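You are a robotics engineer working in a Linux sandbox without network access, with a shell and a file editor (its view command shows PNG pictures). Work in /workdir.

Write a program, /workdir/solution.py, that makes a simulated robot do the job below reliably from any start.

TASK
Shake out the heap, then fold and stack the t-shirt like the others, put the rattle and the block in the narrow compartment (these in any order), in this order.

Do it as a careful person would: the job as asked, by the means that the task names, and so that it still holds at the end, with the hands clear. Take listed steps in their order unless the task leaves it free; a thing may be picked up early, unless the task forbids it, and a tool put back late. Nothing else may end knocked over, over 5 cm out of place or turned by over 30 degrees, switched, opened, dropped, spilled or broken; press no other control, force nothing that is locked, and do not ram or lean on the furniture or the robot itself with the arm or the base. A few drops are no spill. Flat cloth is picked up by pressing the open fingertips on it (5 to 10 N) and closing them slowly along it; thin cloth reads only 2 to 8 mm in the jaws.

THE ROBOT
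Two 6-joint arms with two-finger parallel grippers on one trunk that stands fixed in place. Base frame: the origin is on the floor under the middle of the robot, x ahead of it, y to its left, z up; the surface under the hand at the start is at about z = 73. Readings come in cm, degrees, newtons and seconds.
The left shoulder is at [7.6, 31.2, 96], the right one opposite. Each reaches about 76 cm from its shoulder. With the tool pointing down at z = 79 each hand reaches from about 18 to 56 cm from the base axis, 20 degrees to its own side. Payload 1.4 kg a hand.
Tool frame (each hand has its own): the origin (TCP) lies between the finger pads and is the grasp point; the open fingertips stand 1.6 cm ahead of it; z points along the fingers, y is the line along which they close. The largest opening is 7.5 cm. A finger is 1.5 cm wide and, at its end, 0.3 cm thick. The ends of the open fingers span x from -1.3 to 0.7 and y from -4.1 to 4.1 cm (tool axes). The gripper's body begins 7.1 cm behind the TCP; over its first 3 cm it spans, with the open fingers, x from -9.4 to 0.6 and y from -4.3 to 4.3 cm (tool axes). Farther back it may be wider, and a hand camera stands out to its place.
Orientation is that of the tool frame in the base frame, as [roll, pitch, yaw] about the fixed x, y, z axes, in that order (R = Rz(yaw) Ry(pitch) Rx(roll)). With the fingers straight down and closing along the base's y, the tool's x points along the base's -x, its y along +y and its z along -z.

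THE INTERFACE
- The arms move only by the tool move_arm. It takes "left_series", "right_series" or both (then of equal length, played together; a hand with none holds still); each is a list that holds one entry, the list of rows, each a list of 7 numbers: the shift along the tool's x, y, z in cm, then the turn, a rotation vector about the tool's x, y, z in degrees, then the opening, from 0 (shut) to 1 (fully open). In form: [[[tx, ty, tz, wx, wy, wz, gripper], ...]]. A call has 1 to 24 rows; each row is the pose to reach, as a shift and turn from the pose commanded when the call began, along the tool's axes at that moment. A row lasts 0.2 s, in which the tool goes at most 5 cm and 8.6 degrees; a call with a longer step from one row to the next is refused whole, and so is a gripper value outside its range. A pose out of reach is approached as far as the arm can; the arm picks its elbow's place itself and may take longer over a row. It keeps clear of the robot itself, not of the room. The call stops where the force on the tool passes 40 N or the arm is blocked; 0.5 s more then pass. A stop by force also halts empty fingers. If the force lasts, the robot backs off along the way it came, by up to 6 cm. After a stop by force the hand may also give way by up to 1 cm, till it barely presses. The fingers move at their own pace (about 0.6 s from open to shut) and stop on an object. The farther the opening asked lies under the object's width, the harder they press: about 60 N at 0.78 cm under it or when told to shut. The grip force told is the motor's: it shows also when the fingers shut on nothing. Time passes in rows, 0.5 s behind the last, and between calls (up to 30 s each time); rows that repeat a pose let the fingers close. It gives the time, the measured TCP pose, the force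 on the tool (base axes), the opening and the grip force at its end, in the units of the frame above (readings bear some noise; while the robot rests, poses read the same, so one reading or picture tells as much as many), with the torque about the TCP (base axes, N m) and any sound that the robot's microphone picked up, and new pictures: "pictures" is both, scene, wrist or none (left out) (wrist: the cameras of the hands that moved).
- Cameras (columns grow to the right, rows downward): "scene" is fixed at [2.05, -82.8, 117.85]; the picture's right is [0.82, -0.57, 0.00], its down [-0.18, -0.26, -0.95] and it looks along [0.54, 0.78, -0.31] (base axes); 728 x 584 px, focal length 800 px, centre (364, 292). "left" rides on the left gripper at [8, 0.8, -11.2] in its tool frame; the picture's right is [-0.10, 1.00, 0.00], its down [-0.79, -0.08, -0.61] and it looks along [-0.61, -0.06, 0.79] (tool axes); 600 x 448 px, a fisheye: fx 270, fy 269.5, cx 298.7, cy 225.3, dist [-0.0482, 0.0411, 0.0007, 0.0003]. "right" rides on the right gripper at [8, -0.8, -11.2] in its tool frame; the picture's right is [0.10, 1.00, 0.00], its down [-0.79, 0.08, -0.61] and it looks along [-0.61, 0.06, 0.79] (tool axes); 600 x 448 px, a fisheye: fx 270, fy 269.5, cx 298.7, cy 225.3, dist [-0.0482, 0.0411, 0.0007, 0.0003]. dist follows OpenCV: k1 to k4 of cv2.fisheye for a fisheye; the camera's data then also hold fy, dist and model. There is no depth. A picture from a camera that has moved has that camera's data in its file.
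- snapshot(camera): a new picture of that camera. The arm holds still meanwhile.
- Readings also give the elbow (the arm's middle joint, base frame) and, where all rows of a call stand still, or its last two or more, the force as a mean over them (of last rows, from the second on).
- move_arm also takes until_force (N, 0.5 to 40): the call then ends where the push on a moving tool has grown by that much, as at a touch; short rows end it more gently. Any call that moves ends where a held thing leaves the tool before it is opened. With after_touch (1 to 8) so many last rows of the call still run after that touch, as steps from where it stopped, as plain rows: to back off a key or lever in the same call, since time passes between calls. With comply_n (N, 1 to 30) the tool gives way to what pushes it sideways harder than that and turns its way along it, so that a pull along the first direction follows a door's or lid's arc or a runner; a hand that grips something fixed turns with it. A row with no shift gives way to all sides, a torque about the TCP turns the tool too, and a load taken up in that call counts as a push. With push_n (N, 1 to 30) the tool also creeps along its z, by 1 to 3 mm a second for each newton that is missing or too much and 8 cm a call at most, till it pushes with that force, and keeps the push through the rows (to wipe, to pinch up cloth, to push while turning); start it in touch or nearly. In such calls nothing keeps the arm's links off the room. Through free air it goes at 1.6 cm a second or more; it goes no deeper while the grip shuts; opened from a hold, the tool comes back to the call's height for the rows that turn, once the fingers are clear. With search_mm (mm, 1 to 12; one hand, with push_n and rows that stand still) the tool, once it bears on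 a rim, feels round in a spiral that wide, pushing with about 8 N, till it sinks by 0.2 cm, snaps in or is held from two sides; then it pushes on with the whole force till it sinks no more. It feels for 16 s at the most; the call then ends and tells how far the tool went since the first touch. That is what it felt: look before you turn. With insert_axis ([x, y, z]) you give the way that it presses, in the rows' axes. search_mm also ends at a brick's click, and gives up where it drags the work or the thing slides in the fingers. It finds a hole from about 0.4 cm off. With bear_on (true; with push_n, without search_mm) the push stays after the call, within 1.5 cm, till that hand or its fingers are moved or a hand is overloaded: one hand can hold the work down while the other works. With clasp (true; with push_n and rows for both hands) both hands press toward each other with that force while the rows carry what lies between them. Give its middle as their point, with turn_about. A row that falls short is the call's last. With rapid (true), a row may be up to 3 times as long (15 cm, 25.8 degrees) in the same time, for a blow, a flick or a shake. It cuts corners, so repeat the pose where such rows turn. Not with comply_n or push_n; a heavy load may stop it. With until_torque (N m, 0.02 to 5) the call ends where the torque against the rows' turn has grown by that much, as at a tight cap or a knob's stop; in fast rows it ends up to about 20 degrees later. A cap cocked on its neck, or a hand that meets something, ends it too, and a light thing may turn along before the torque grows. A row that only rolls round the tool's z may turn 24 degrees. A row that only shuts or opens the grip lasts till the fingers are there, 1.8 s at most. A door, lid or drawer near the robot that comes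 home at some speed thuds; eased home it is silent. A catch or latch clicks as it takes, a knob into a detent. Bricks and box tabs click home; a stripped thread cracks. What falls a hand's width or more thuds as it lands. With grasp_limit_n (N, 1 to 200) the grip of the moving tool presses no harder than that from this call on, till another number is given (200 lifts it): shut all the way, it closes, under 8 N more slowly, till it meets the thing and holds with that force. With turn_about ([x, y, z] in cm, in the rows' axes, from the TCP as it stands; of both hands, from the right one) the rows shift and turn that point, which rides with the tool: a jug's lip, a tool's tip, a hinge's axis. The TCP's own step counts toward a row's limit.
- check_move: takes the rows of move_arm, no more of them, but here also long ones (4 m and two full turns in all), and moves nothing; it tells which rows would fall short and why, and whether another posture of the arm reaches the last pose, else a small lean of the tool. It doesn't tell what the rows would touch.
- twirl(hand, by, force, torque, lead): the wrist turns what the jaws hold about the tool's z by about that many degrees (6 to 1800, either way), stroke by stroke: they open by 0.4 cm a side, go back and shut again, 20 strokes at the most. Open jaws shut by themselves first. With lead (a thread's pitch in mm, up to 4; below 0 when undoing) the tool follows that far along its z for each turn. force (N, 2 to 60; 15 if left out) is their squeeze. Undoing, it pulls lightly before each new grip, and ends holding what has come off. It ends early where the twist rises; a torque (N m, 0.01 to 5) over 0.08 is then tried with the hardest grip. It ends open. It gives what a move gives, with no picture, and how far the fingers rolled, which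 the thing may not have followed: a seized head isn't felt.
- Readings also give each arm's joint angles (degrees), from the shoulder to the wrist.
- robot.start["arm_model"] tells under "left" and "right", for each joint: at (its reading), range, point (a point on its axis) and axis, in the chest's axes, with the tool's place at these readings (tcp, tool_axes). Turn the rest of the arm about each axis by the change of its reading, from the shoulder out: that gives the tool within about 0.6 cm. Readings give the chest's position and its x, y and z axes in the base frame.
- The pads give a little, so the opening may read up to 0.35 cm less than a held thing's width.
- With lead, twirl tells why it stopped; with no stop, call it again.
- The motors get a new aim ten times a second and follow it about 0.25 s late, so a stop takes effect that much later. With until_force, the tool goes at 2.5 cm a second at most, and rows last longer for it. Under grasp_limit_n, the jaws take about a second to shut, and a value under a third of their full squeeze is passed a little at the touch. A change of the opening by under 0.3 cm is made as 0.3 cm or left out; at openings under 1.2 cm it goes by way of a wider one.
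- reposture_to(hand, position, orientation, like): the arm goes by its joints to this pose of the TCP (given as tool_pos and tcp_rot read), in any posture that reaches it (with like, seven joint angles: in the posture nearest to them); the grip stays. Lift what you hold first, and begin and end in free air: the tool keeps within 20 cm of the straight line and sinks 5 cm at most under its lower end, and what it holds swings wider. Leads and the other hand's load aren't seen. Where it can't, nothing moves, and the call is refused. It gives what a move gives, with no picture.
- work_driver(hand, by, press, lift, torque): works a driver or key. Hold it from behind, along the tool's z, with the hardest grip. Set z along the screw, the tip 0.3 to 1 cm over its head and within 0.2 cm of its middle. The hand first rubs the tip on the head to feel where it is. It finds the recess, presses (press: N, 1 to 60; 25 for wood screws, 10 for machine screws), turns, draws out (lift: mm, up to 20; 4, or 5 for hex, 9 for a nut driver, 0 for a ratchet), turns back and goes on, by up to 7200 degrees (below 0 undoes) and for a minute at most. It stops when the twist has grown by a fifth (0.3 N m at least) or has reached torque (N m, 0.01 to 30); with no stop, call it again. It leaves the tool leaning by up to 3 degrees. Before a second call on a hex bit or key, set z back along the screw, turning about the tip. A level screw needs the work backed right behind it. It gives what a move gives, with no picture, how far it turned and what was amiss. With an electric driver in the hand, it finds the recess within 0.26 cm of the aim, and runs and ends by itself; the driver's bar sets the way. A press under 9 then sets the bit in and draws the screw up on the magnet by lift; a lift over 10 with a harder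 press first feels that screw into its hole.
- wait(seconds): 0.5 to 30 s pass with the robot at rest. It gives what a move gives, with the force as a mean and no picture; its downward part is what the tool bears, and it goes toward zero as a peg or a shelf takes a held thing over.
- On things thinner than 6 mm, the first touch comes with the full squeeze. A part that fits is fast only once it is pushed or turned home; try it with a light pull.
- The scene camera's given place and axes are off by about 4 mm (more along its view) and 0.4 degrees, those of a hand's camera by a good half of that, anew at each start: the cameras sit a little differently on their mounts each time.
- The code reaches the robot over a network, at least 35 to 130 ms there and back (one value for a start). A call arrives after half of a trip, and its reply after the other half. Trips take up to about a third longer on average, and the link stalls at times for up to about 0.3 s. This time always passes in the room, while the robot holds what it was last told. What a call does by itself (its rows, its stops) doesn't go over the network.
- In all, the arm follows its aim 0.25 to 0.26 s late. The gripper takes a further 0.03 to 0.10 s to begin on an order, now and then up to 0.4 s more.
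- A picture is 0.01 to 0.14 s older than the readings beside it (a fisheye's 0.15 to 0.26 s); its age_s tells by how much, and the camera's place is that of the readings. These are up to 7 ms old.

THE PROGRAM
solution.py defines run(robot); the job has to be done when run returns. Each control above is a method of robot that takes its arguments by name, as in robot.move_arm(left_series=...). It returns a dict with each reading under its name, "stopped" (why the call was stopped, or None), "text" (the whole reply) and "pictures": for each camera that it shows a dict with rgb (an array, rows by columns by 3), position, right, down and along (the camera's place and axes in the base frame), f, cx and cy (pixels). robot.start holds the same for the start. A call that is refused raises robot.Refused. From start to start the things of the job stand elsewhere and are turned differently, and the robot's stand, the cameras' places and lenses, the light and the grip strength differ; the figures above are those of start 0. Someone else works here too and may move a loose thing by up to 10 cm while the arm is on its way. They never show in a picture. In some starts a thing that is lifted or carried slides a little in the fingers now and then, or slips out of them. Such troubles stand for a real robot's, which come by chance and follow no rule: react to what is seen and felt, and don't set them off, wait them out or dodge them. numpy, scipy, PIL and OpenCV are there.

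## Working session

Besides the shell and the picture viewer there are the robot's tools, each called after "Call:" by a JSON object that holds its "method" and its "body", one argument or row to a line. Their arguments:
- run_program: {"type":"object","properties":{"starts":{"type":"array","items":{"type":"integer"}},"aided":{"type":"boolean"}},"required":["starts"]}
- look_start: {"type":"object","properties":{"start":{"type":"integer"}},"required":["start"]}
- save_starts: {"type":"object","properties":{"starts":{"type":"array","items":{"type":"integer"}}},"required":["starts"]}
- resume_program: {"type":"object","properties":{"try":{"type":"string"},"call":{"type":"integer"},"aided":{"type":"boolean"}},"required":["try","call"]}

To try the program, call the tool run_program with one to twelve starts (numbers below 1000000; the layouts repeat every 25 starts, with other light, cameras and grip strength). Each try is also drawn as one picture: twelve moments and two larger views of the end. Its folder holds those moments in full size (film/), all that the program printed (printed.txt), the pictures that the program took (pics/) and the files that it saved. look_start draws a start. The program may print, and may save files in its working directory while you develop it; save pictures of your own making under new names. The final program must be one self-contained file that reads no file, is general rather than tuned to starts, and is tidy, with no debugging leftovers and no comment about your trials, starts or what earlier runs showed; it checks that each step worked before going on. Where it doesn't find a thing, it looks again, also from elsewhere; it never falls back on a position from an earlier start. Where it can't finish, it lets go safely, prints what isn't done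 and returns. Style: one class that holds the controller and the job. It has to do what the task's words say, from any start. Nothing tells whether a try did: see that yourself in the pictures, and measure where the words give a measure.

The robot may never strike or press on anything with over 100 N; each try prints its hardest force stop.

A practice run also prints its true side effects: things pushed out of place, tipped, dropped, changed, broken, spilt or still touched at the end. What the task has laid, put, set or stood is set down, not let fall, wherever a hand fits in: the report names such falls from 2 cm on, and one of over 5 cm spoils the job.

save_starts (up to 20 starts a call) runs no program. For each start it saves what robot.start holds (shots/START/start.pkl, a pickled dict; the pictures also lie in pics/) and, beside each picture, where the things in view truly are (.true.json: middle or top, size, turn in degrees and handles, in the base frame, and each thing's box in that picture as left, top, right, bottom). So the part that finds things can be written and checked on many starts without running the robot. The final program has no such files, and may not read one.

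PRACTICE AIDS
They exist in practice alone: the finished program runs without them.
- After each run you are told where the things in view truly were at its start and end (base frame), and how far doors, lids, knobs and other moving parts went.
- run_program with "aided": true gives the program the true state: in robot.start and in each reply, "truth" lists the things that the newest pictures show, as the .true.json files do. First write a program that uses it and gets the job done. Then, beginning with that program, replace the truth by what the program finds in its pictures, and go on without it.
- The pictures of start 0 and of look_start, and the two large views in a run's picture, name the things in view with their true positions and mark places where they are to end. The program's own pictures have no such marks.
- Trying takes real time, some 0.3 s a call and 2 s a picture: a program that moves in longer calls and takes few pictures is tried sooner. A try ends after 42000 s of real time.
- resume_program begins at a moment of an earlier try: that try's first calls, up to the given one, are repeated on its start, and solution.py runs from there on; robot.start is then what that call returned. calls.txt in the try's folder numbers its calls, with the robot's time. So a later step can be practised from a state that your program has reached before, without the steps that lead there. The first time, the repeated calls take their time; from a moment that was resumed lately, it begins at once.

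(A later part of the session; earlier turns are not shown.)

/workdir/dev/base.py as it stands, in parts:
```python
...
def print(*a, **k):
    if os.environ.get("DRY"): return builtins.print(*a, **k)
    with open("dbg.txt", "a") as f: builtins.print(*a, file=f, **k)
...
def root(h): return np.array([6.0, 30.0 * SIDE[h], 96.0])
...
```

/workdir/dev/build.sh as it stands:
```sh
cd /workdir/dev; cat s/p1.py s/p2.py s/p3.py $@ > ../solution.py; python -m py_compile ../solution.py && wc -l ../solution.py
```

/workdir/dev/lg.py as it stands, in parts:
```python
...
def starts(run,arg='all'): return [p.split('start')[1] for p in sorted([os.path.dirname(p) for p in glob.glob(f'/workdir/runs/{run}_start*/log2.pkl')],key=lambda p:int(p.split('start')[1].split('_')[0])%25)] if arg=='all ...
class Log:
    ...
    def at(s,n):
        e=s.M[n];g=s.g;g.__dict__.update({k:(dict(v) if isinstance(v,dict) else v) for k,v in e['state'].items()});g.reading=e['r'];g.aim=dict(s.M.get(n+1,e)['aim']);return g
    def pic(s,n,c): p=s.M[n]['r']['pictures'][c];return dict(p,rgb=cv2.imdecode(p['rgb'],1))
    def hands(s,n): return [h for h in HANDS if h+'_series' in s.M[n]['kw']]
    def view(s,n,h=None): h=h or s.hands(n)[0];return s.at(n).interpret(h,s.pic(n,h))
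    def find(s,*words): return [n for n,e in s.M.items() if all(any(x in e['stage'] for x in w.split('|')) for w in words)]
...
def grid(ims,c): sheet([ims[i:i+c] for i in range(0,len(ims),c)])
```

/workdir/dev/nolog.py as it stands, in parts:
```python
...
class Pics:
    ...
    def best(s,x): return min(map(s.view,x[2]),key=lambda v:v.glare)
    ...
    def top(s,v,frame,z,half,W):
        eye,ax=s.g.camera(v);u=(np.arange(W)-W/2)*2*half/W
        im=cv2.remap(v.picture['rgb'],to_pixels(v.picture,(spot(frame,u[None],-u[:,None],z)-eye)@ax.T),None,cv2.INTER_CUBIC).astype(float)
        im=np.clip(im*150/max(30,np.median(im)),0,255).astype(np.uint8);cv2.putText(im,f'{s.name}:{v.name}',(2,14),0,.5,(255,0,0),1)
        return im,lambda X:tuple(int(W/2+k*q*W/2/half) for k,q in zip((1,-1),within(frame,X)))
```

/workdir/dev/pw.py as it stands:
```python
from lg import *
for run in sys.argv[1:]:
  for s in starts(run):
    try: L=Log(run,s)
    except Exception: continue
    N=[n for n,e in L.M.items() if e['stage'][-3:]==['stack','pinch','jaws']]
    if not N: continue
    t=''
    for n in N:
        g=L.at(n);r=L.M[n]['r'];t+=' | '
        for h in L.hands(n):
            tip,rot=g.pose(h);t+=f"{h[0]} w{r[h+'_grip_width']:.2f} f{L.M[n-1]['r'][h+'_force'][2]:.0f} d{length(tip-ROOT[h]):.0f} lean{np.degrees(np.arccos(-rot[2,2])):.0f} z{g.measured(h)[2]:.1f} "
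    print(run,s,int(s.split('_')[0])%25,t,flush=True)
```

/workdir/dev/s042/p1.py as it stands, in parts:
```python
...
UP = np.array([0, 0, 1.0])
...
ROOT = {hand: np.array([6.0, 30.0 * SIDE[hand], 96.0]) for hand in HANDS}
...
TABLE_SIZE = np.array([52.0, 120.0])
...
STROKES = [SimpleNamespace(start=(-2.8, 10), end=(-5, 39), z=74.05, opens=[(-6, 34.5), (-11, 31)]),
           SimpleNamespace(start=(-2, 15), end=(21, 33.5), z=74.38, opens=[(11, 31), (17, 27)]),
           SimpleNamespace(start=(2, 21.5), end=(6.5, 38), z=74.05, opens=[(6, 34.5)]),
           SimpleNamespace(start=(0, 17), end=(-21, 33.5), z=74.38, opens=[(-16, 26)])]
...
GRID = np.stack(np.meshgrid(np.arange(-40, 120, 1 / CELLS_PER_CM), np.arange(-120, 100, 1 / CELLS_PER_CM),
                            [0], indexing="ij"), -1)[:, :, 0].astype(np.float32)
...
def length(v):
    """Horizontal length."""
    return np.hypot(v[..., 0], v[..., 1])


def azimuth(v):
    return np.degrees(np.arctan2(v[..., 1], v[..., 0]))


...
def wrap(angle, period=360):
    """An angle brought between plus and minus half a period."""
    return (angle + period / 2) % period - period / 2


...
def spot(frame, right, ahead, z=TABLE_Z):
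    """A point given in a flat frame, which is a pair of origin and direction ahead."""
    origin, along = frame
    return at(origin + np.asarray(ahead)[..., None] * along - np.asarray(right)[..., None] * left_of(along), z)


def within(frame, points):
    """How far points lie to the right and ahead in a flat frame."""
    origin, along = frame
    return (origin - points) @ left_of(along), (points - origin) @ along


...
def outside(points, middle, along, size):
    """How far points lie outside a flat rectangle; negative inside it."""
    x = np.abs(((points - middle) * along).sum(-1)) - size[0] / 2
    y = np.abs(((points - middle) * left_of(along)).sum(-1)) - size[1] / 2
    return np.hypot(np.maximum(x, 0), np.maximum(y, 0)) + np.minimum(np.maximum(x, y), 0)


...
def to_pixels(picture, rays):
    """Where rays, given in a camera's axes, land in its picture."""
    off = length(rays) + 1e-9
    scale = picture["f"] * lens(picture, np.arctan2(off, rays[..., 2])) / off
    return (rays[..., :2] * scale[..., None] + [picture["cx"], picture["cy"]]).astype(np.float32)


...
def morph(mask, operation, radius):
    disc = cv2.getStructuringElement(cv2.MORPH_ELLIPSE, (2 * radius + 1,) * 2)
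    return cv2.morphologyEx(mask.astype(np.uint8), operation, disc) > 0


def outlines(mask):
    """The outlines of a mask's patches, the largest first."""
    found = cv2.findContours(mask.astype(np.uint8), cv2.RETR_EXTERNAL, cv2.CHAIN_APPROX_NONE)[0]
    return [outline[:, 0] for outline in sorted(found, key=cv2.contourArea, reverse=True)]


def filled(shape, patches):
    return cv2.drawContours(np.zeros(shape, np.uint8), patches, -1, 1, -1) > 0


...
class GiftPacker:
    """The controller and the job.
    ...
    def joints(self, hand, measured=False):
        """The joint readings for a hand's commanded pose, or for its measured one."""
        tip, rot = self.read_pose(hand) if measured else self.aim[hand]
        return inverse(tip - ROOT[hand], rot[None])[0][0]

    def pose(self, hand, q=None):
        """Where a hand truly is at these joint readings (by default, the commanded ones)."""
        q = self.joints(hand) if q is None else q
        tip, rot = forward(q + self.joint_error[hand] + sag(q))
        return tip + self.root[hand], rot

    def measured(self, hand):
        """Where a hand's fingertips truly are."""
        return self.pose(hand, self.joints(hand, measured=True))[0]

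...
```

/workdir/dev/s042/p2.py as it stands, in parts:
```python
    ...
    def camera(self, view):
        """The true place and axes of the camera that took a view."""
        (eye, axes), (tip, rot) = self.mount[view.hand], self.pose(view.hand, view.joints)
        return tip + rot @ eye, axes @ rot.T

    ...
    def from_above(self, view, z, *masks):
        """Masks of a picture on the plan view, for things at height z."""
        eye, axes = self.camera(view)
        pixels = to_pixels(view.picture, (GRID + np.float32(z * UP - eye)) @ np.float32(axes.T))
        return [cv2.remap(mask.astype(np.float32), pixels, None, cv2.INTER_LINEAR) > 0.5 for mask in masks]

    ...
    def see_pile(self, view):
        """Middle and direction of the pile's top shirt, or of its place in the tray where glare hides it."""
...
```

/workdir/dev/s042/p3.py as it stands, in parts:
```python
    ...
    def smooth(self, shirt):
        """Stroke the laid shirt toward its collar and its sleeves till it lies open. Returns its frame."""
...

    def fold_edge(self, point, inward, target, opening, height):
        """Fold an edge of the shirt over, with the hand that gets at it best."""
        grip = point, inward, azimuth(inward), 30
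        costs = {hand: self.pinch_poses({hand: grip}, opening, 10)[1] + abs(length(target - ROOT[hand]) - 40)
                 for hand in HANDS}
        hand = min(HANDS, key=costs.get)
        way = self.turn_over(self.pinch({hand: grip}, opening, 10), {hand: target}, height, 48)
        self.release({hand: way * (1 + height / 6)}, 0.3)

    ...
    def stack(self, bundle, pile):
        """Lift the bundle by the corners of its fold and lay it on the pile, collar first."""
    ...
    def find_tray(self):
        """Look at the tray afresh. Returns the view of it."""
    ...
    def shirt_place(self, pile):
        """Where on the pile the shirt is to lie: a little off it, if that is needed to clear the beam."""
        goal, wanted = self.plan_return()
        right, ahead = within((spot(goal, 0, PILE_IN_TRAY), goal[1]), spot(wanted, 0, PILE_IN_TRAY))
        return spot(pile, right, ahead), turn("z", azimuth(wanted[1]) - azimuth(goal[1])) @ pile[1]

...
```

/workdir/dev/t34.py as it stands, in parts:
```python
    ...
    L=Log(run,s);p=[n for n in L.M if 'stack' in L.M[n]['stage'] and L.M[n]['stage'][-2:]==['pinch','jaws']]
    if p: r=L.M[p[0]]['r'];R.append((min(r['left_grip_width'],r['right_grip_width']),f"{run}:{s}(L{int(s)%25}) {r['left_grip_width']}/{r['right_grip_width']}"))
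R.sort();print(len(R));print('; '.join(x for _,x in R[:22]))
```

```bash
cd /workdir/dev; cat > r1.py <<'E'
from lg import *
L=Log('043','619');ims=[]
for n,e in L.M.items():
    g=L.at(n);r=e['r'];t=''
    for h in L.hands(n):
        tip,rot=g.pose(h);t+=f"| {h[0]} w{r[h+'_grip_width']:.2f} f{r[h+'_force']} cmd{tip} m{g.measured(h)} lean{np.degrees(np.arccos(-rot[2,2])):.0f} y{rot[:,1]*10}"
    print(n,e['stage'][-2:],t)
    if 'pinch' in e['stage'] and e['stage'][-1] in('lower','jaws'):
        for h in r['pictures']:
            if h!='scene': im=L.pic(n,h)['rgb'].copy();cv2.putText(im,f'{n}{h}',(5,20),0,.7,(255,0,0),2);ims.append(cv2.resize(im,(450,336)))
grid(ims,4)
L=Log('044','615')
for n,e in L.M.items():
    g=L.at(n);r=e['r'];t=''
    for h in L.hands(n):
        tip,rot=g.pose(h);t+=f"| {h[0]} f{r[h+'_force']} cmd{tip} m{g.measured(h)} lean{np.degrees(np.arccos(-rot[2,2])):.0f}"
    print(n,e['stage'][-2:],t)
E
python r1.py | cut -c1-260
```

```text
1 ['reach', 'travel'] | r w0.00 f[0.0, -0.7, -0.2] cmd[ 34.7 -30.2 113.4] m[ 35.  -30.  113.5] lean36 y[-8.   1.4 -5.8]
2 ['reach', 'travel'] | r w0.00 f[-1.0, -0.9, -1.6] cmd[ 33.7 -30.9 114.5] m[ 33.7 -30.9 114.4] lean37 y[-8.1 -2.5 -5.2]
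3 ['view_of', 'look'] | r w0.00 f[0.5, -0.8, 0.6] cmd[ 33.7 -30.9 114.5] m[ 33.7 -30.9 114.4] lean37 y[-8.1 -2.5 -5.2]
4 ['reach', 'travel'] | r w0.00 f[-1.9, 0.4, -0.6] cmd[ 53.9 -18.2 110.1] m[ 53.8 -18.3 110.2] lean37 y[8.  0.9 5.9]
5 ['reach', 'travel'] | r w0.00 f[2.1, 0.5, 2.5] cmd[ 56.4 -18.5 110.3] m[ 56.2 -18.5 110.5] lean38 y[ 8.3 -1.7  5.3]
6 ['view_of', 'look'] | r w0.00 f[0.0, 0.0, -0.3] cmd[ 56.4 -18.5 110.3] m[ 56.2 -18.5 110.4] lean38 y[ 8.3 -1.7  5.3]
7 ['reach', 'travel'] | l w6.72 f[-3.0, 1.6, 0.5] cmd[53.1 -2.7 90.9] m[53.2 -2.5 91. ] lean42 y[ 6.9  7.2 -0.1]| r w6.78 f[-3.8, -0.1, -1.2] cmd[ 56.7 -22.6  84.7] m[ 56.7 -22.8  85. ] lean6 y[-10.    0.4  -0.7]
8 ['reach', 'travel'] | l w6.72 f[0.6, -0.7, 0.2] cmd[ 48.5 -14.1  80.5] m[ 48.7 -14.   80.7] lean46 y[ 8.4  5.5 -0. ]| r w6.78 f[0.9, -0.4, 0.4] cmd[ 57.8 -21.5  80.5] m[ 57.9 -21.7  80.7] lean2 y[-8.4 -5.5 -0. ]
9 ['pinch', 'lower'] | l w6.72 f[-0.3, 0.1, 4.0] cmd[ 47.4 -13.   70.5] m[ 49.1 -14.8  73.9] lean46 y[ 8.4  5.5 -0. ]| r w6.76 f[-0.4, -0.3, 8.3] cmd[ 56.4 -21.8  70.7] m[ 58.2 -21.5  73.1] lean2 y[-8.4 -5.5 -0. ]
10 ['pinch', 'jaws'] | l w0.32 f[-0.6, 0.4, 4.1] cmd[ 47.4 -13.   70.5] m[ 49.1 -14.5  73.5] lean46 y[ 8.4  5.5 -0. ]| r w0.65 f[0.1, 0.4, 4.9] cmd[ 56.4 -21.8  70.7] m[ 59.  -21.4  73.3] lean2 y[-8.4 -5.5 -0. ]
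11 ['stack', 'pinch'] | l w6.72 f[-0.8, 0.3, 0.0] cmd[ 49.1 -13.6  78. ] m[ 48.8 -13.6  77.4] lean46 y[ 8.4  5.5 -0. ]
12 ['pinch', 'lower'] | l w6.72 f[-0.2, 0.7, 4.9] cmd[ 47.9 -12.4  70.5] m[ 49.5 -14.1  73.6] lean46 y[ 8.4  5.5 -0. ]
13 ['pinch', 'jaws'] | l w0.19 f[1.3, 0.3, 3.3] cmd[ 47.9 -12.4  70.5] m[ 49.6 -13.9  73.4] lean46 y[ 8.4  5.5 -0. ]
14 ['stack', 'pinch'] | l w6.78 f[-1.6, 1.5, -0.3] cmd[ 49.7 -13.   78. ] m[ 49.5 -12.7  77.1] lean46 y[ 8.4  5.5 -0. ]
15 ['pinch', 'lower'] | l w6.78 f[-0.3, 0.0, 5.1] cmd[ 48.5 -11.9  70.5] m[ 50.2 -13.3  73.5] lean46 y[ 8.4  5.5 -0. ]
16 ['pinch', 'jaws'] | l w0.25 f[-0.1, 0.9, 3.6] cmd[ 48.5 -11.9  70.5] m[ 50.4 -13.2  73.5] lean46 y[ 8.4  5.5 -0. ]
17 ['let_go'] | l w0.25 f[-0.5, 0.8, 4.0] cmd[ 48.5 -11.9  70.5] m[ 50.  -13.4  73.4] lean47 y[8.2 2.7 5. ]| r w0.65 f[0.1, 0.1, 5.0] cmd[ 56.4 -21.8  70.7] m[ 59.  -21.4  73.3] lean2 y[-8.4 -5.5 -0. ]
18 ['let_go', 'jaws'] | l w2.73 f[-1.8, 2.4, 5.4] cmd[ 48.5 -11.9  70.5] m[ 50.8 -13.2  74. ] lean47 y[8.2 2.7 5. ]
19 ['let_go', 'jaws'] | r w3.15 f[-0.8, -0.6, 5.6] cmd[ 56.4 -21.8  70.7] m[ 58.4 -21.5  73.2] lean2 y[-8.4 -5.5 -0. ]
20 ['let_go', 'shift'] | l w2.75 f[0.4, 0.0, -0.1] cmd[ 48.5 -11.9  82. ] m[ 48.8 -11.4  81.2] lean47 y[8.2 2.7 5. ]
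21 ['let_go', 'ease'] | l w2.75 f[1.5, -1.9, 0.4] cmd[49.5 -5.7 82.3] m[49.5 -5.9 82.1] lean42 y[8.3 3.1 4.7]
22 ['let_go', 'shift'] | r w3.15 f[-3.8, -1.3, -0.4] cmd[ 56.4 -21.8  82. ] m[ 56.2 -22.   81.6] lean2 y[-8.4 -5.5 -0. ]
23 ['let_go', 'ease'] | r w3.15 f[-4.6, -0.6, 0.0] cmd[ 56.9 -26.2  82. ] m[ 56.7 -26.1  81.6] lean2 y[-8.8 -4.7 -0. ]
24 ['let_go', 'shift'] | l w2.75 f[0.2, -0.1, -0.6] cmd[49.5 -5.7 82.3] m[49.4 -5.5 88.9] lean42 y[8.3 3.1 4.7]| r w3.15 f[0.2, -0.2, -1.3] cmd[ 56.9 -26.2  82. ] m[ 57.  -26.1  88.5] lean2 y[-8.8 -4.7 -0. ]
1 ['reach', 'travel'] | r f[0.2, 0.6, 0.7] cmd[ 43.6 -15.3 113.8] m[ 43.7 -15.6 113.9] lean41
2 ['view_of', 'look'] | r f[-0.7, -0.4, -0.8] cmd[ 43.6 -15.3 113.8] m[ 43.6 -15.5 113.9] lean41
3 ['reach', 'travel'] | l f[-2.3, 1.9, 0.7] cmd[56.3 -5.8 79.2] m[56.4 -5.6 79.2] lean46| r f[0.8, 0.1, 0.0] cmd[ 57.6 -13.1  80. ] m[ 57.7 -13.1  80.3] lean46
4 ['brush', 'lower'] | l f[0.8, 0.3, 3.7] cmd[55.  -4.9 70.5] m[57.1 -6.1 73.5] lean46
5 ['smooth', 'brush'] | r f[-1.9, -0.4, 0.5] cmd[ 57.6 -13.1  74.8] m[ 57.7 -13.2  75.1] lean46
6 ['smooth', 'brush'] | r f[1.0, -1.4, -0.7] cmd[ 39.9 -36.1  80.1] m[ 39.9 -36.1  79.8] lean46
7 ['smooth', 'brush'] | r f[-3.8, -0.1, 1.0] cmd[ 53.7 -16.2  75.2] m[ 53.7 -16.5  75.3] lean46
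8 ['smooth', 'brush'] | r f[2.6, -0.4, -0.9] cmd[ 24.2 -14.6  80.4] m[ 24.3 -14.5  80.3] lean46
9 ['smooth', 'brush'] | r f[-0.6, -0.3, 1.2] cmd[ 46.4 -18.4  74.8] m[ 46.3 -18.4  75. ] lean46
10 ['smooth', 'brush'] | r f[1.8, -0.5, 0.1] cmd[ 32.  -27.6  80.1] m[ 32.1 -27.7  79.9] lean46
11 ['smooth', 'brush'] | r f[1.6, -1.2, -0.5] cmd[ 50.1 -29.2  81. ] m[ 50.3 -29.2  80.8] lean46
12 ['brush', 'shift'] | l f[-0.1, -0.3, -0.5] cmd[55.  -4.9 79.5] m[55.1 -4.9 79.4] lean46
13 ['reach', 'travel'] | l f[1.1, 0.2, 0.4] cmd[ 25.9  39.3 103. ] m[ 26.1  39.3 103. ] lean20| r f[-0.9, -1.1, -1.4] cmd[ 42.7 -16.3 113.8] m[ 42.8 -16.3 113.5] lean41
14 ['view_of', 'look'] | r f[0.6, 0.6, -0.2] cmd[ 42.7 -16.3 113.8] m[ 42.8 -16.2 113.5] lean41
```

View /tmp/v.png

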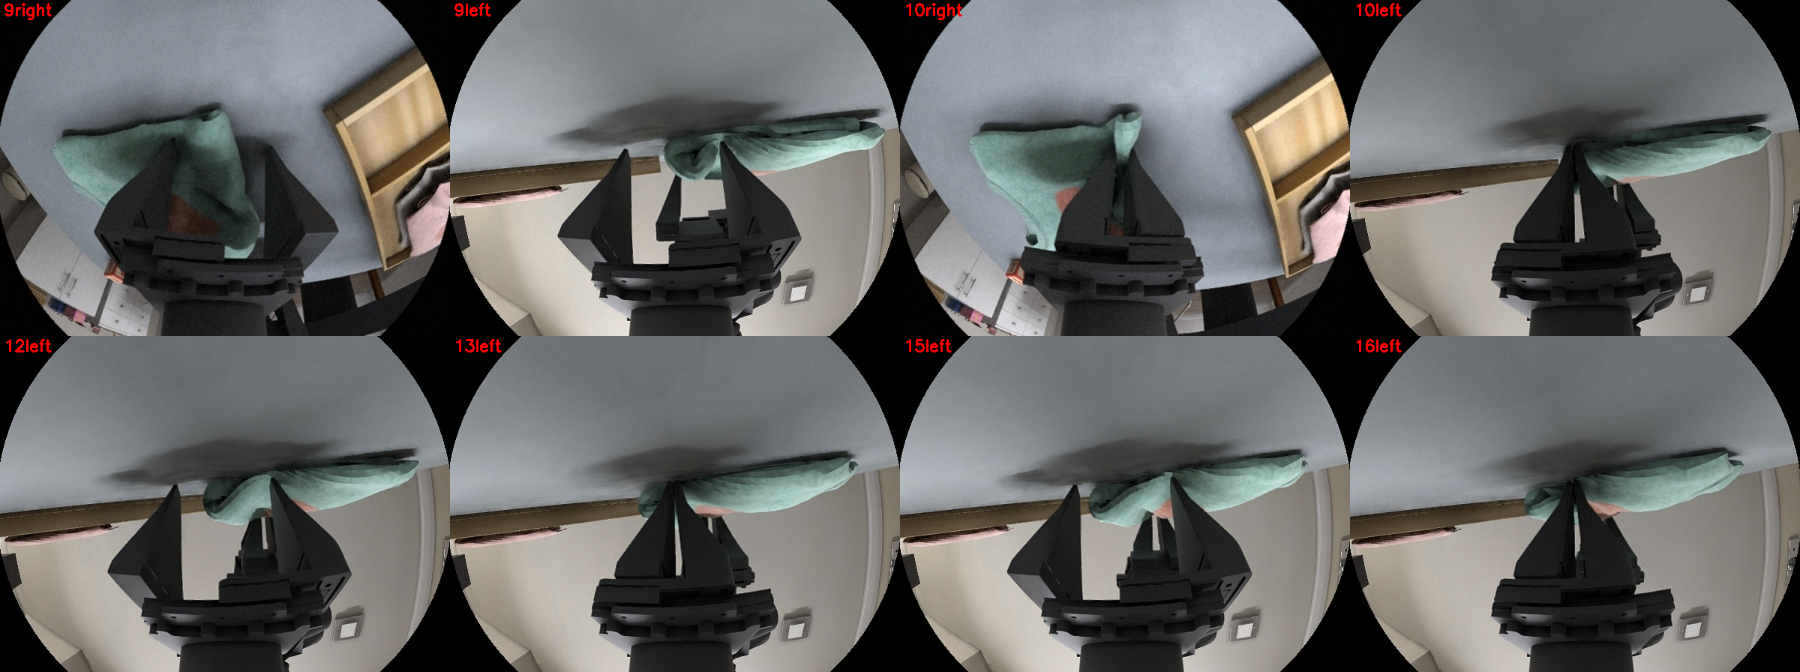

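```bash
cd /workdir/dev; cat > r2.py <<'E'
from lg import *
def one(L):
    n=[n for n,e in L.M.items() if e['stage'][-3:]==['stack','pinch','lower']][0]
    k=max(m for m in L.find('look') if m<n);g=L.at(k);v=L.view(k);mask=g.from_above(v,74.5,v.cloth)[0];o=outlines(morph(mask,cv2.MORPH_OPEN,1))[0];pts=GRID[o[:,1],o[:,0]]
    g=L.at(n);im=L.pic(n,'left')['rgb'].copy();p=L.pic(n,'left');eye,ax=g.camera(SimpleNamespace(hand='left',joints=g.joints('left',True)))
    im=cv2.resize(np.clip(im*130./np.median(im),0,255).astype(np.uint8),None,fx=2,fy=2,interpolation=cv2.INTER_CUBIC)
    for z,c in((73,(255,0,0)),):
        for q in to_pixels(p,(at(pts,z)-eye)@ax.T)[::3]: cv2.circle(im,tuple(int(2*x) for x in q),1,c,-1)
    im=im[280:580,350:1150].copy();cv2.putText(im,L.name+' w%.2f'%L.M[n+1]['r']['left_grip_width'],(5,20),0,.7,(255,0,0),2)
    tip=g.measured('left');print(L.name,'eye',eye,'tip',tip,'inside by %.1f'%length(pts-tip).min(),g.joint_error['left'],g.root['left'])
    return im
grid([one(Log(*a.split(':'))) for a in sys.argv[1:]],2)
E
python r2.py 043:619 034:160 033:169 033:158 032:135 034:165 034:170 032:129
```

```text
619 eye [41.3 -1.8 75.5] tip [ 49.1 -14.8  73.9] inside by 1.1 [ 0.1 -0.2  0.3  1.2  0.6  0.8] [ 6.8 29.7 96. ]
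160 eye [40.7 -2.8 76.3] tip [ 48.5 -15.7  73.9] inside by 1.4 [-0.2 -0.4 -0.3 -1.1  1.7 -1.4] [ 5.2 29.4 96. ]
169 eye [38.9 -0.2 76.4] tip [ 47.7 -12.5  74. ] inside by 1.2 [0.  0.1 0.1 1.3 0.4 0.9] [ 6.8 29.9 96.4]
158 eye [46.3  0.5 76.6] tip [ 52.3 -13.4  74.1] inside by 1.5 [ 0.1  0.2  0.  -1.2 -1.2  2.1] [ 5.7 30.5 96.5]
135 eye [37.7 -4.2 76.3] tip [ 47.2 -16.   74. ] inside by 1.3 [-0.2 -0.3 -0.2 -1.6  1.4 -1.2] [ 5.2 29.6 96.1]
165 eye [37.2  0.7 76.6] tip [ 47.1 -10.6  74.1] inside by 1.2 [ 0.4  0.1  0.2 -0.8 -1.2 -3.4] [ 6.  29.9 96.5]
170 eye [40.8  1.5 77.5] tip [ 48.5 -11.2  74. ] inside by 1.5 [-0.1  0.  -0.  -0.8  0.8  1.2] [ 5.8 29.9 96.4]
129 eye [40.8 -1.3 76.3] tip [ 48.5 -14.3  73.6] inside by 1.2 [ 0.1 -0.   0.1  1.7 -0.8  2.9] [ 6.8 30.3 96.1]
```

View /tmp/v.png

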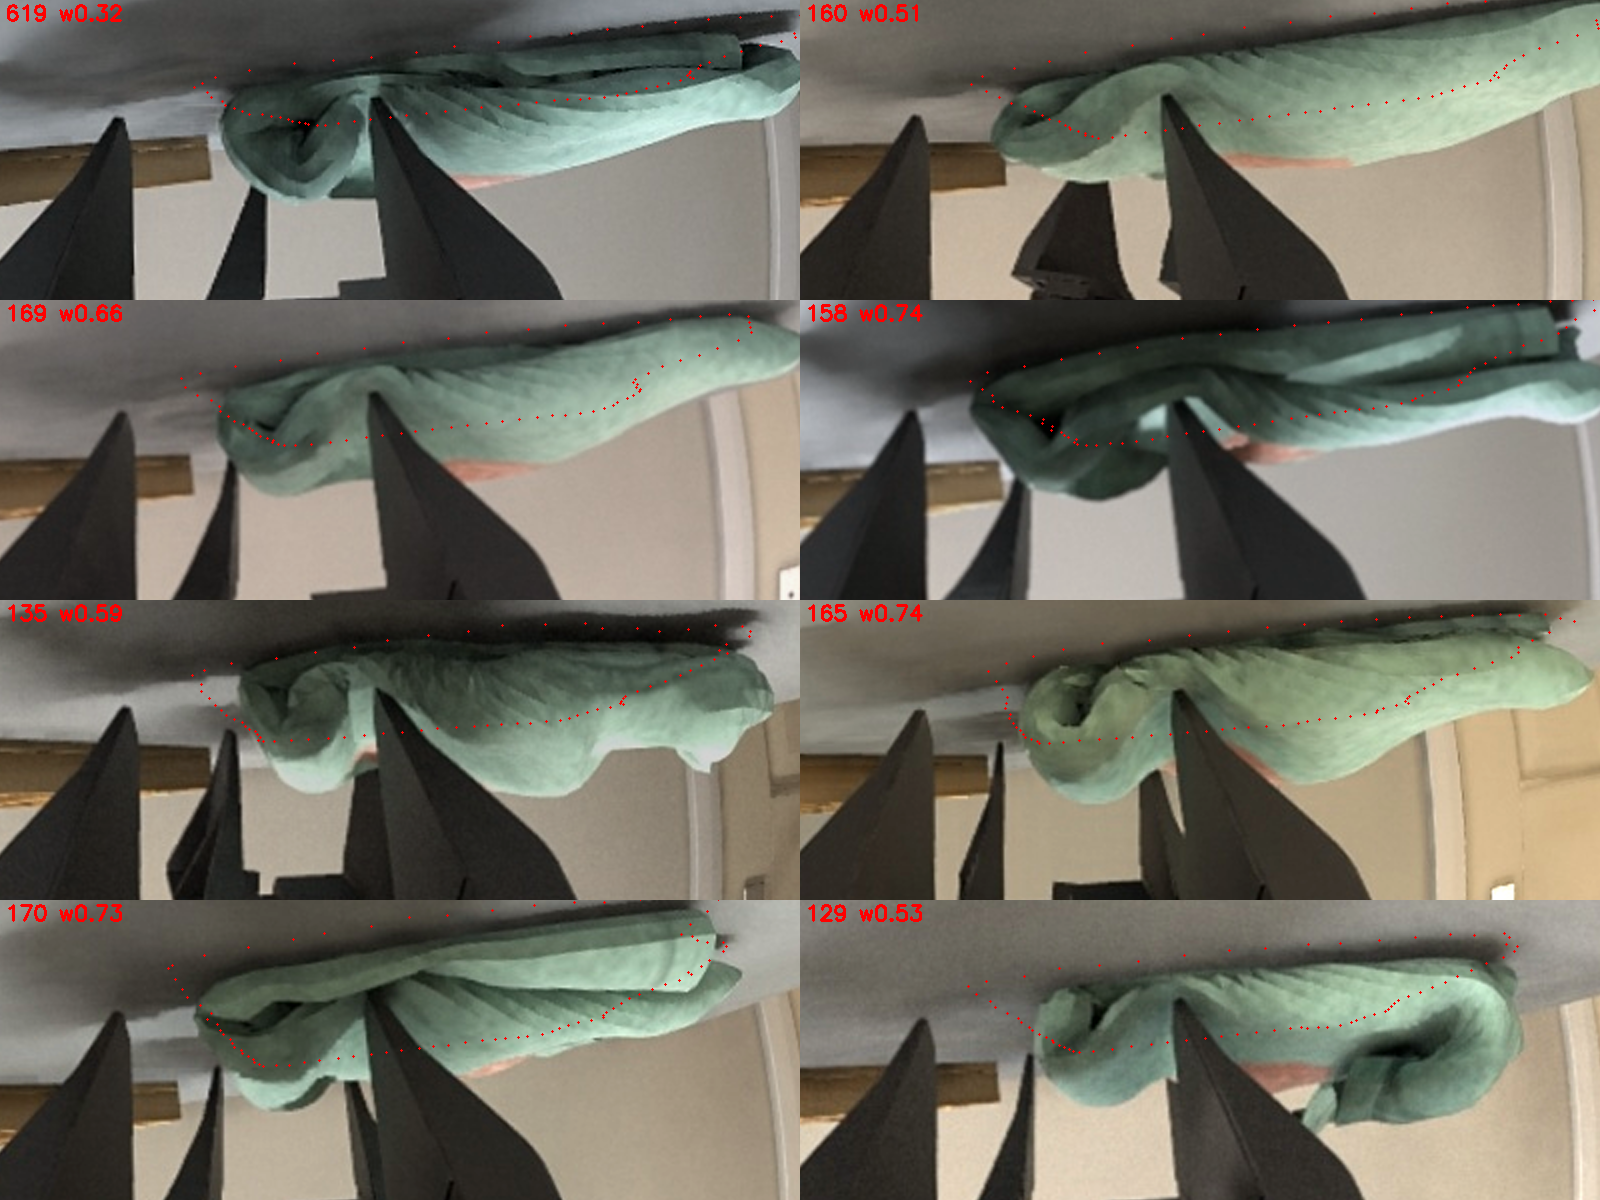

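```bash
cd /workdir/dev; cat > b1.py <<'E'
MODE = 'XX'
_level, _pinch, _ends = GiftPacker.level, GiftPacker.pinch, GiftPacker.end_grips
def level(point, closing, slack, lean, outward=0 * UP):
    pts, rots, cost = _level(point, closing, slack, lean, outward)
    return pts, rots, cost + 1000 * (-rots[:, 2, 2] < np.cos(np.radians(43)))
if MODE == 'cap': GiftPacker.level = staticmethod(level)
if MODE == 'accept': GiftPacker.pinch = lambda s, g, o, l, least=0.14: _pinch(s, g, o, l, 0.2)
if MODE == 'margin': GiftPacker.end_grips = staticmethod(lambda c, f, i, l, m, t: _ends(c, f, i, l, 3.5, t) | {'right': _ends(c, f, i, l, m, t)['right']})
def body(g, plan, name):
    bundle = spot(plan, 0, 9.5), -plan[1]
    pile = g.see_pile(g.find_tray())
    g.stack(bundle, g.shirt_place(pile))
    g.find_tray()
E
python mkres2.py b1.py 042:619:142:175 >/dev/null; cp var.py varT.py; cat > mode.sh <<'E'
cd /workdir/dev; sed "s/^MODE = 'XX'/MODE = '$1'/" varT.py > var.py; bash build.sh wrap.py var.py; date
E
bash mode.sh cap
```

```text
1792 ../solution.py
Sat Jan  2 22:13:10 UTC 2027
```

Call:
{"method": "resume_program", "body": {
  "try": "042_start619",
  "call": 142
}}

```text
start 619: the program ran to its end; ended at 355 s after 21 calls; force stops 0; side effects: gift tray was pushed out of place; picture: runs/045_start619/film.png
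truly, at the start (base frame, cm): green baby t-shirt middle [36.6, -39.6, 75.3], its own corners (two of the hem, then the upper outer ends) [[29.1, -34.4, 73.2], [29.5, -43.5, 74.5], [33.9, -49.6, 74.1], [41.6, -30.1, 73.1]], the middle of its top edge [41.4, -49.7, 74.5], 24% lying open; rattle middle [66.1, -15.3, 74.6], turned -34.0 degrees; narrow compartment top [21.3, -74.3, 73.6], turned -120.0 degrees; block middle [41.0, -12.0, 74.9], turned -97.0 degrees; folded baby t-shirt middle [5.8, -65.7, 76.6], turned -119.0 degrees
truly, at the end (base frame, cm): green baby t-shirt middle [30.4, -38.0, 79.1], its own corners (two of the hem, then the upper outer ends) [[37.1, -38.2, 78.3], [36.1, -41.6, 78.4], [36.2, -39.3, 78.5], [29.3, -34.5, 79.3]], the middle of its top edge [40.4, -37.7, 77.9], 29% lying open; rattle middle [-14.8, -61.3, 74.6], turned -141.0 degrees; narrow compartment top [48.5, -40.6, 73.6], turned -101.0 degrees; block middle [58.1, 10.3, 74.9], turned -111.0 degrees; folded baby t-shirt middle [31.0, -37.6, 76.6], turned -99.0 degrees; folded baby t-shirt middle [31.2, -37.4, 74.6], turned -102.0 degrees; wooden gift tray middle [35.8, -38.2, 74.3], turned -101.0 degrees
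truly, parts that move: light switch rocker turns from -7 (shut) to 7 (open) degrees: -7 at the start, -7 to -7 on the way, -7 at the end
```

```bash
bash /workdir/dev/mode.sh accept
```

```text
1792 ../solution.py
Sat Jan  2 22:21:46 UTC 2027
```

Call:
{"method": "resume_program", "body": {
  "try": "042_start619",
  "call": 142
}}

```text
start 619: the program ran to its end; ended at 338 s after 18 calls; force stops 0; side effects: gift tray was pushed out of place; baby tee is still touched; picture: runs/046_start619/film.png
truly, at the start (base frame, cm): green baby t-shirt middle [36.6, -39.6, 75.3], its own corners (two of the hem, then the upper outer ends) [[29.1, -34.4, 73.2], [29.5, -43.5, 74.5], [33.9, -49.6, 74.1], [41.6, -30.1, 73.1]], the middle of its top edge [41.4, -49.7, 74.5], 24% lying open; rattle middle [66.1, -15.3, 74.6], turned -34.0 degrees; narrow compartment top [21.3, -74.3, 73.6], turned -120.0 degrees; block middle [41.0, -12.0, 74.9], turned -97.0 degrees; folded baby t-shirt middle [5.8, -65.7, 76.6], turned -119.0 degrees
truly, at the end (base frame, cm): green baby t-shirt middle [58.0, -14.8, 74.4], its own corners (two of the hem, then the upper outer ends) [[60.7, -10.5, 73.6], [64.7, -11.5, 73.9], [60.7, -9.7, 74.7], [53.4, -15.0, 74.5]], the middle of its top edge [62.6, -6.8, 73.2], 25% lying open; block middle [58.1, 10.3, 74.9], turned -111.0 degrees; wooden gift tray middle [35.8, -38.2, 74.3], turned -101.0 degrees; folded baby t-shirt middle [31.2, -37.4, 74.6], turned -102.0 degrees; folded baby t-shirt middle [31.0, -37.6, 76.6], turned -99.0 degrees; vinyl rack leaflet middle [58.8, -28.4, 47.9], turned -135.0 degrees
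truly, parts that move: light switch rocker turns from -7 (shut) to 7 (open) degrees: -7 at the start, -7 to -7 on the way, -7 at the end
 in _w
    out = f(*a, **k) if static else f(self, *a, **k)
                                    ~^^^^^^^^^^^^^^^
  File "solution.py", line 1777, in <lambda>
    if MODE == 'accept': GiftPacker.pinch = lambda s, g, o, l, least=0.14: _pinch(s, g, o, l, 0.2)
                                                                           ~~~~~~^^^^^^^^^^^^^^^^^
  File "solution.py", line 1017, in pinch
    raise RuntimeError("the cloth could not be pinched")
RuntimeError: the cloth could not be pinched
```

```bash
bash /workdir/dev/mode.sh margin
```

```text
1792 ../solution.py
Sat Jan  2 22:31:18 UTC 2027
```

Call:
{"method": "resume_program", "body": {
  "try": "042_start619",
  "call": 142
}}

```text
start 619: the program ran to its end; ended at 348 s after 20 calls; force stops 0; side effects: gift tray was pushed out of place; picture: runs/047_start619/film.png
truly, at the start (base frame, cm): green baby t-shirt middle [36.6, -39.6, 75.3], its own corners (two of the hem, then the upper outer ends) [[29.1, -34.4, 73.2], [29.5, -43.5, 74.5], [33.9, -49.6, 74.1], [41.6, -30.1, 73.1]], the middle of its top edge [41.4, -49.7, 74.5], 24% lying open; rattle middle [66.1, -15.3, 74.6], turned -34.0 degrees; narrow compartment top [21.3, -74.3, 73.6], turned -120.0 degrees; block middle [41.0, -12.0, 74.9], turned -97.0 degrees; folded baby t-shirt middle [5.8, -65.7, 76.6], turned -119.0 degrees
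truly, at the end (base frame, cm): green baby t-shirt middle [29.1, -38.6, 79.0], its own corners (two of the hem, then the upper outer ends) [[35.6, -40.0, 78.3], [34.3, -43.9, 78.9], [34.8, -41.3, 78.4], [28.3, -34.2, 79.4]], the middle of its top edge [39.3, -38.4, 78.0], 31% lying open; rattle middle [-14.8, -61.3, 74.6], turned -141.0 degrees; narrow compartment top [48.5, -40.6, 73.6], turned -101.0 degrees; block middle [58.1, 10.3, 74.9], turned -111.0 degrees; folded baby t-shirt middle [31.0, -37.7, 76.6], turned -99.0 degrees; folded baby t-shirt middle [31.2, -37.4, 74.6], turned -102.0 degrees; wooden gift tray middle [35.8, -38.2, 74.3], turned -101.0 degrees
truly, parts that move: light switch rocker turns from -7 (shut) to 7 (open) degrees: -7 at the start, -7 to -7 on the way, -7 at the end
```

```bash
cd /workdir/dev; cp final_042.py ../solution.py; python pw.py 045 046 047
```

```text
045 619 19  | l w0.65 f5 d60 lean42 z73.6 r w0.63 f7 d51 lean2 z73.3 
046 619 19  | l w0.17 f4 d60 lean46 z73.4 r w0.67 f8 d51 lean2 z73.3  | l w0.00 f6 d60 lean46 z73.3  | l w0.00 f8 d60 lean46 z73.3 
047 619 19  | l w0.63 f3 d60 lean42 z74.1 r w0.73 f8 d53 lean30 z73.7 
```

```bash
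cd /workdir/dev; cat > pw2.py <<'E'
from lg import *
from collections import defaultdict
R=[];B=[]
for run in '026 027 028 029 030 031 032 033 034 038 039'.split():
  for s in starts(run):
    try: L=Log(run,s)
    except Exception: continue
    for n,e in L.M.items():
        if e['stage'][-2:]==['pinch','jaws'] and L.M.get(n-2,e)['stage'][-1]=='travel':
            g=L.at(n)
            for h in L.hands(n):
                tip,rot=g.pose(h);R.append((run,s,e['stage'][-3] if e['stage'][-3]!='fold_edge' else e['stage'][-4],h,round(np.degrees(np.arccos(-rot[2,2]))),e['r'][h+'_grip_width'],length(tip-ROOT[h]),rot[2,0]))
    B.append((run,s,len(L.find('brush','lower'))))
pickle.dump((R,B),open('/tmp/pw2.pkl','wb'))
D=defaultdict(list)
for r in R: D[r[2],r[3],'<=38' if r[4]<=39 else r[4]].append(r[5])
for k in sorted(D,key=str): print(k,len(D[k]),'%.2f %.2f %.2f'%tuple(np.percentile(D[k],[0,10,50])))
print([r[:6] for r in R if r[4]>43])
print([b for b in B if b[2]>1],len(B))
E
time python pw2.py
```

```text
('fold', 'left', '<=38') 69 0.00 0.18 0.26
('fold', 'left', 42) 17 0.17 0.20 0.24
('fold', 'left', 50) 1 0.24 0.24 0.24
('fold', 'right', '<=38') 84 0.20 0.24 0.29
('fold', 'right', 42) 3 0.27 0.27 0.28
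('fold_hem', 'left', '<=38') 64 0.00 0.04 0.23
('fold_hem', 'right', '<=38') 83 0.00 0.17 0.24
('fold_hem', 'right', 42) 3 0.19 0.20 0.23
('fold_sleeve', 'left', '<=38') 83 0.16 0.20 0.24
('fold_sleeve', 'right', '<=38') 157 0.00 0.19 0.24
('fold_sleeve', 'right', 42) 1 0.00 0.00 0.00
('pass_over', 'right', '<=38') 18 0.14 0.16 0.18
('pick_heap', 'left', '<=38') 114 0.12 0.16 0.19
('pick_heap', 'left', 42) 12 0.10 0.15 0.20
('pick_heap', 'right', '<=38') 124 0.07 0.22 0.34
('pick_heap', 'right', 42) 7 0.15 0.20 0.34
('pick_sleeves', 'left', '<=38') 31 0.00 0.16 0.21
('pick_sleeves', 'left', 42) 1 0.18 0.18 0.18
('pick_sleeves', 'right', '<=38') 32 0.00 0.03 0.21
('pinch_end', 'left', '<=38') 46 0.16 0.19 0.64
('pinch_end', 'left', 42) 13 0.00 0.05 0.49
('pinch_end', 'right', '<=38') 53 0.26 0.30 0.68
('pinch_end', 'right', 42) 6 0.25 0.28 0.32
('stack', 'left', '<=38') 52 0.52 0.62 0.69
('stack', 'left', 42) 33 0.51 0.60 0.70
('stack', 'left', 46) 2 0.29 0.32 0.46
('stack', 'right', '<=38') 86 0.38 0.67 0.78
('stack', 'right', 42) 1 0.61 0.61 0.61
[('034', '160', 'fold', 'left', 50, 0.24), ('039', '534', 'stack', 'left', 46, 0.29), ('039', '519', 'stack', 'left', 46, 0.64)]
[('026', '50', 2), ('026', '54', 2), ('026', '42', 2), ('027', '177', 2), ('027', '322', 2), ('027', '99', 3), ('029', '75', 2), ('029', '83', 2), ('029', '62', 2), ('029', '92', 2), ('029', '322', 2), ('030', '108', 2), ('031', '123', 2), ('032', '137', 2), ('033', '131', 2), ('038', '459', 3), ('038', '484', 2), ('039', '500', 10), ('039', '504', 2), ('039', '506', 8), ('039', '531', 5), ('039', '534', 2), ('039', '509', 11), ('039', '510', 4), ('039', '513', 3), ('039', '515', 2), ('039', '516', 10), ('039', '519', 3), ('039', '522', 10)] 129
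real	0m7.938s
user	0m4.191s
sys	0m1.473s
```

```bash
cd /workdir/dev; cat sm.py | head -40; cat sm2.py | head -30; ls -d ../runs/03[5-7]* ../runs/04[12]* | sed 's/.*runs.//' | tr '\n' ' '
```

```text
from lg import *
rows=[];N=int(sys.argv[3]) if len(sys.argv)>3 else 8
for s in sys.argv[2].split(','):
    L=Log(sys.argv[1],s);plan=L.rec('plan_shirt')[0]['out'];row=[]
    for n in [n for n in L.find('smooth|pick_sleeves','look') if n+1 not in L.find('look')][:N]:
        im,P=L.top(n,(spot(plan,0,19),plan[1]),73.5,32,210);cv2.putText(im,L.M[n]['stage'][0][:6],(2,204),0,.4,(255,0,0),1);row.append(im)
    rows.append(row)
sheet(rows)
from lg import *
ims=[]
for a in sys.argv[1].split(','):
    L=Log(*a.split(':'));plan=L.rec('plan_shirt')[0]['out']
    for n in [n for n in L.find('look') if n+1 not in L.find('look')][:int(sys.argv[2])]:
        im,P=L.top(n,(spot(plan,0,19),plan[1]),73.5,32,200);cv2.putText(im,L.M[n]['stage'][0][:8],(2,194),0,.4,(255,0,0),1);ims.append(im)
grid(ims,int(sys.argv[3]))
035_start400 035_start401 035_start402 035_start403 035_start404 035_start405 035_start406 035_start407 035_start408 035_start409 035_start410 035_start411 036_start412 036_start413 036_start414 036_start415 036_start416 036_start417 036_start418 036_start419 036_start420 036_start421 036_start422 036_start423 037_start6 037_start9 041_start600 041_start601 041_start602 041_start603 041_start604 041_start605 041_start606 041_start607 041_start608 041_start609 041_start610 041_start611 042_start612 042_start613 042_start614 042_start615 042_start616 042_start617 042_start618 042_start619 042_start620 042_start621 042_start622 042_start623 
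```

```bash
cd /workdir/dev; cat > cache.py <<'E'
"""cache the shirt views (plan view pictures and outlines) of unlogged runs"""
from nolog import *
from multiprocessing import Pool
def one(d):
    run,s=os.path.basename(d).split('_start');out=f'/tmp/cache/{run}_{s}.pkl'
    if os.path.exists(out): return
    P=Pics(run,s);g=P.g;V=[]
    for x in P.G[P.first:]:
        v=P.best(x);eye,ax=g.camera(v)
        if eye[2]<98: continue
        mask=g.from_above(v,73.7,v.cloth)[0];parts=outlines(morph(mask&(outside(GRID,*g.table,TABLE_SIZE)<2),cv2.MORPH_OPEN,1))
        parts=[p for p in parts if cv2.contourArea(p)>0.15*cv2.contourArea(parts[0])];c=GRID[filled(mask.shape,parts)]
        if len(c)<1500: continue
        V.append(dict(name=v.name,cloth=c,im=P.top(v,(spot(P.plan,0,19),P.plan[1]),73.7,32,320)[0]))
    pickle.dump(dict(V=V,plan=P.plan,table=g.table),open(out,'wb'))
os.makedirs('/tmp/cache',exist_ok=True)
with Pool(2) as p: p.map(one,[d for r in sys.argv[1:] for d in sorted(glob.glob(f'/workdir/runs/{r}_start*'))],1)
E
export OMP_NUM_THREADS=1; time python cache.py 035 036 041 042 2>&1 | tail -3; ls /tmp/cache | wc -l
```

```text
48
real	3m28.866s
user	6m32.693s
sys	0m11.742s
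```

```bash
cd /workdir/dev; cat > sm3.py <<'E'
from lg import *
g=GiftPacker(SimpleNamespace(start=Log('034','160').E[0]['r'],Refused=KeyError))
rows=[]
for f in sorted(glob.glob('/tmp/cache/*.pkl')):
    C=pickle.load(open(f,'rb'));g.table=C['table'];plan=C['plan'];V=C['V']
    i0=next((i for i,v in enumerate(V) if np.ptp(within(plan,v['cloth'])[0])>36),None)
    if i0 is None: continue
    it=iter(V[i0:]);seen=[];st=[]
    def see(*a): v=next(it);seen.append(v);return v['cloth']
    g.see_shirt=see;g.brush=lambda sh,strokes,d: st.append((sh,[STROKES.index(s) for s in strokes]))
    try: end=g.smooth(plan);r='ok'
    except Exception as e: r=str(e);end=plan
    fr=[s[0] for s in st]+[end]
    print(f[-11:-4],int(f[-7:-4])%25,r,[s[1] for s in st],[int(wrap(azimuth(b[1])-azimuth(a[1]))) for a,b in zip(fr,fr[1:])])
    if len(st)>1: rows+=[v['im'] for v in seen[:3]]
grid(rows,6)
E
python sm3.py
```

```text
035_400 0 ok [[0, 1, 2]] [-4]
035_401 1 ok [[0, 1, 2]] [-2]
035_402 2 ok [[0, 1, 2]] [-2]
035_403 3 the shirt did not fall open [] []
035_404 4 ok [[0, 1, 2]] [-2]
035_405 5 ok [[0, 1, 2]] [-2]
035_406 6 ok [[0, 1, 2]] [-3]
035_407 7 ok [[0, 1, 2]] [-1]
035_408 8 ok [[0, 1, 2]] [-2]
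035_409 9 ok [[0, 1, 2], [2]] [0, 0]
035_410 10 ok [[0, 1, 2]] [0]
035_411 11 ok [[0, 1, 2]] [-4]
036_412 12 ok [[0, 1, 2]] [0]
036_413 13 ok [[0, 1, 2]] [-2]
036_414 14 ok [[0, 1, 2]] [-2]
036_415 15 ok [[0, 1, 2]] [-1]
036_416 16 ok [[0, 1, 2]] [0]
036_417 17 ok [[0, 1, 2]] [-2]
036_418 18 ok [[0, 1, 2]] [-2]
036_419 19 ok [[0, 1, 2]] [-1]
036_420 20 ok [[0, 1, 2]] [-1]
036_421 21 ok [[0, 1, 2]] [-2]
036_422 22 ok [[0, 1, 2]] [-6]
036_423 23 ok [[0, 1, 2]] [-4]
041_600 0 ok [[0, 1, 2]] [-2]
041_601 1 ok [[0, 1, 2], [1]] [-1, -1]
041_602 2 ok [[0, 1, 2]] [-1]
041_603 3 ok [[0, 1, 2]] [-1]
041_604 4 ok [[0, 1, 2]] [0]
041_605 5 ok [[0, 1, 2]] [-2]
041_606 6 ok [[0, 1, 2]] [-3]
041_607 7 ok [[0, 1, 2]] [0]
041_608 8 the shirt does not lie open [[0, 1, 2]] [13]
041_609 9 ok [[0, 1, 2]] [-2]
041_610 10 ok [[0, 1, 2]] [-2]
041_611 11 ok [[0, 1, 2]] [-1]
042_612 12 ok [[0, 1, 2]] [-1]
042_613 13 ok [[0, 1, 2]] [0]
042_614 14 ok [[0, 1, 2]] [-2]
042_615 15 ok [[0, 1, 2], [1]] [-10, -11]
042_616 16 ok [[0, 1, 2]] [-1]
042_617 17 ok [[0, 1, 2], [1]] [0, 0]
042_618 18 ok [[0, 1, 2]] [-1]
042_619 19 ok [[0, 1, 2]] [-1]
042_620 20 ok [[0, 1, 2]] [-1]
042_621 21 ok [[0, 1, 2]] [0]
042_622 22 ok [[0, 1, 2]] [-1]
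042_623 23 the shirt did not fall open [] []
```

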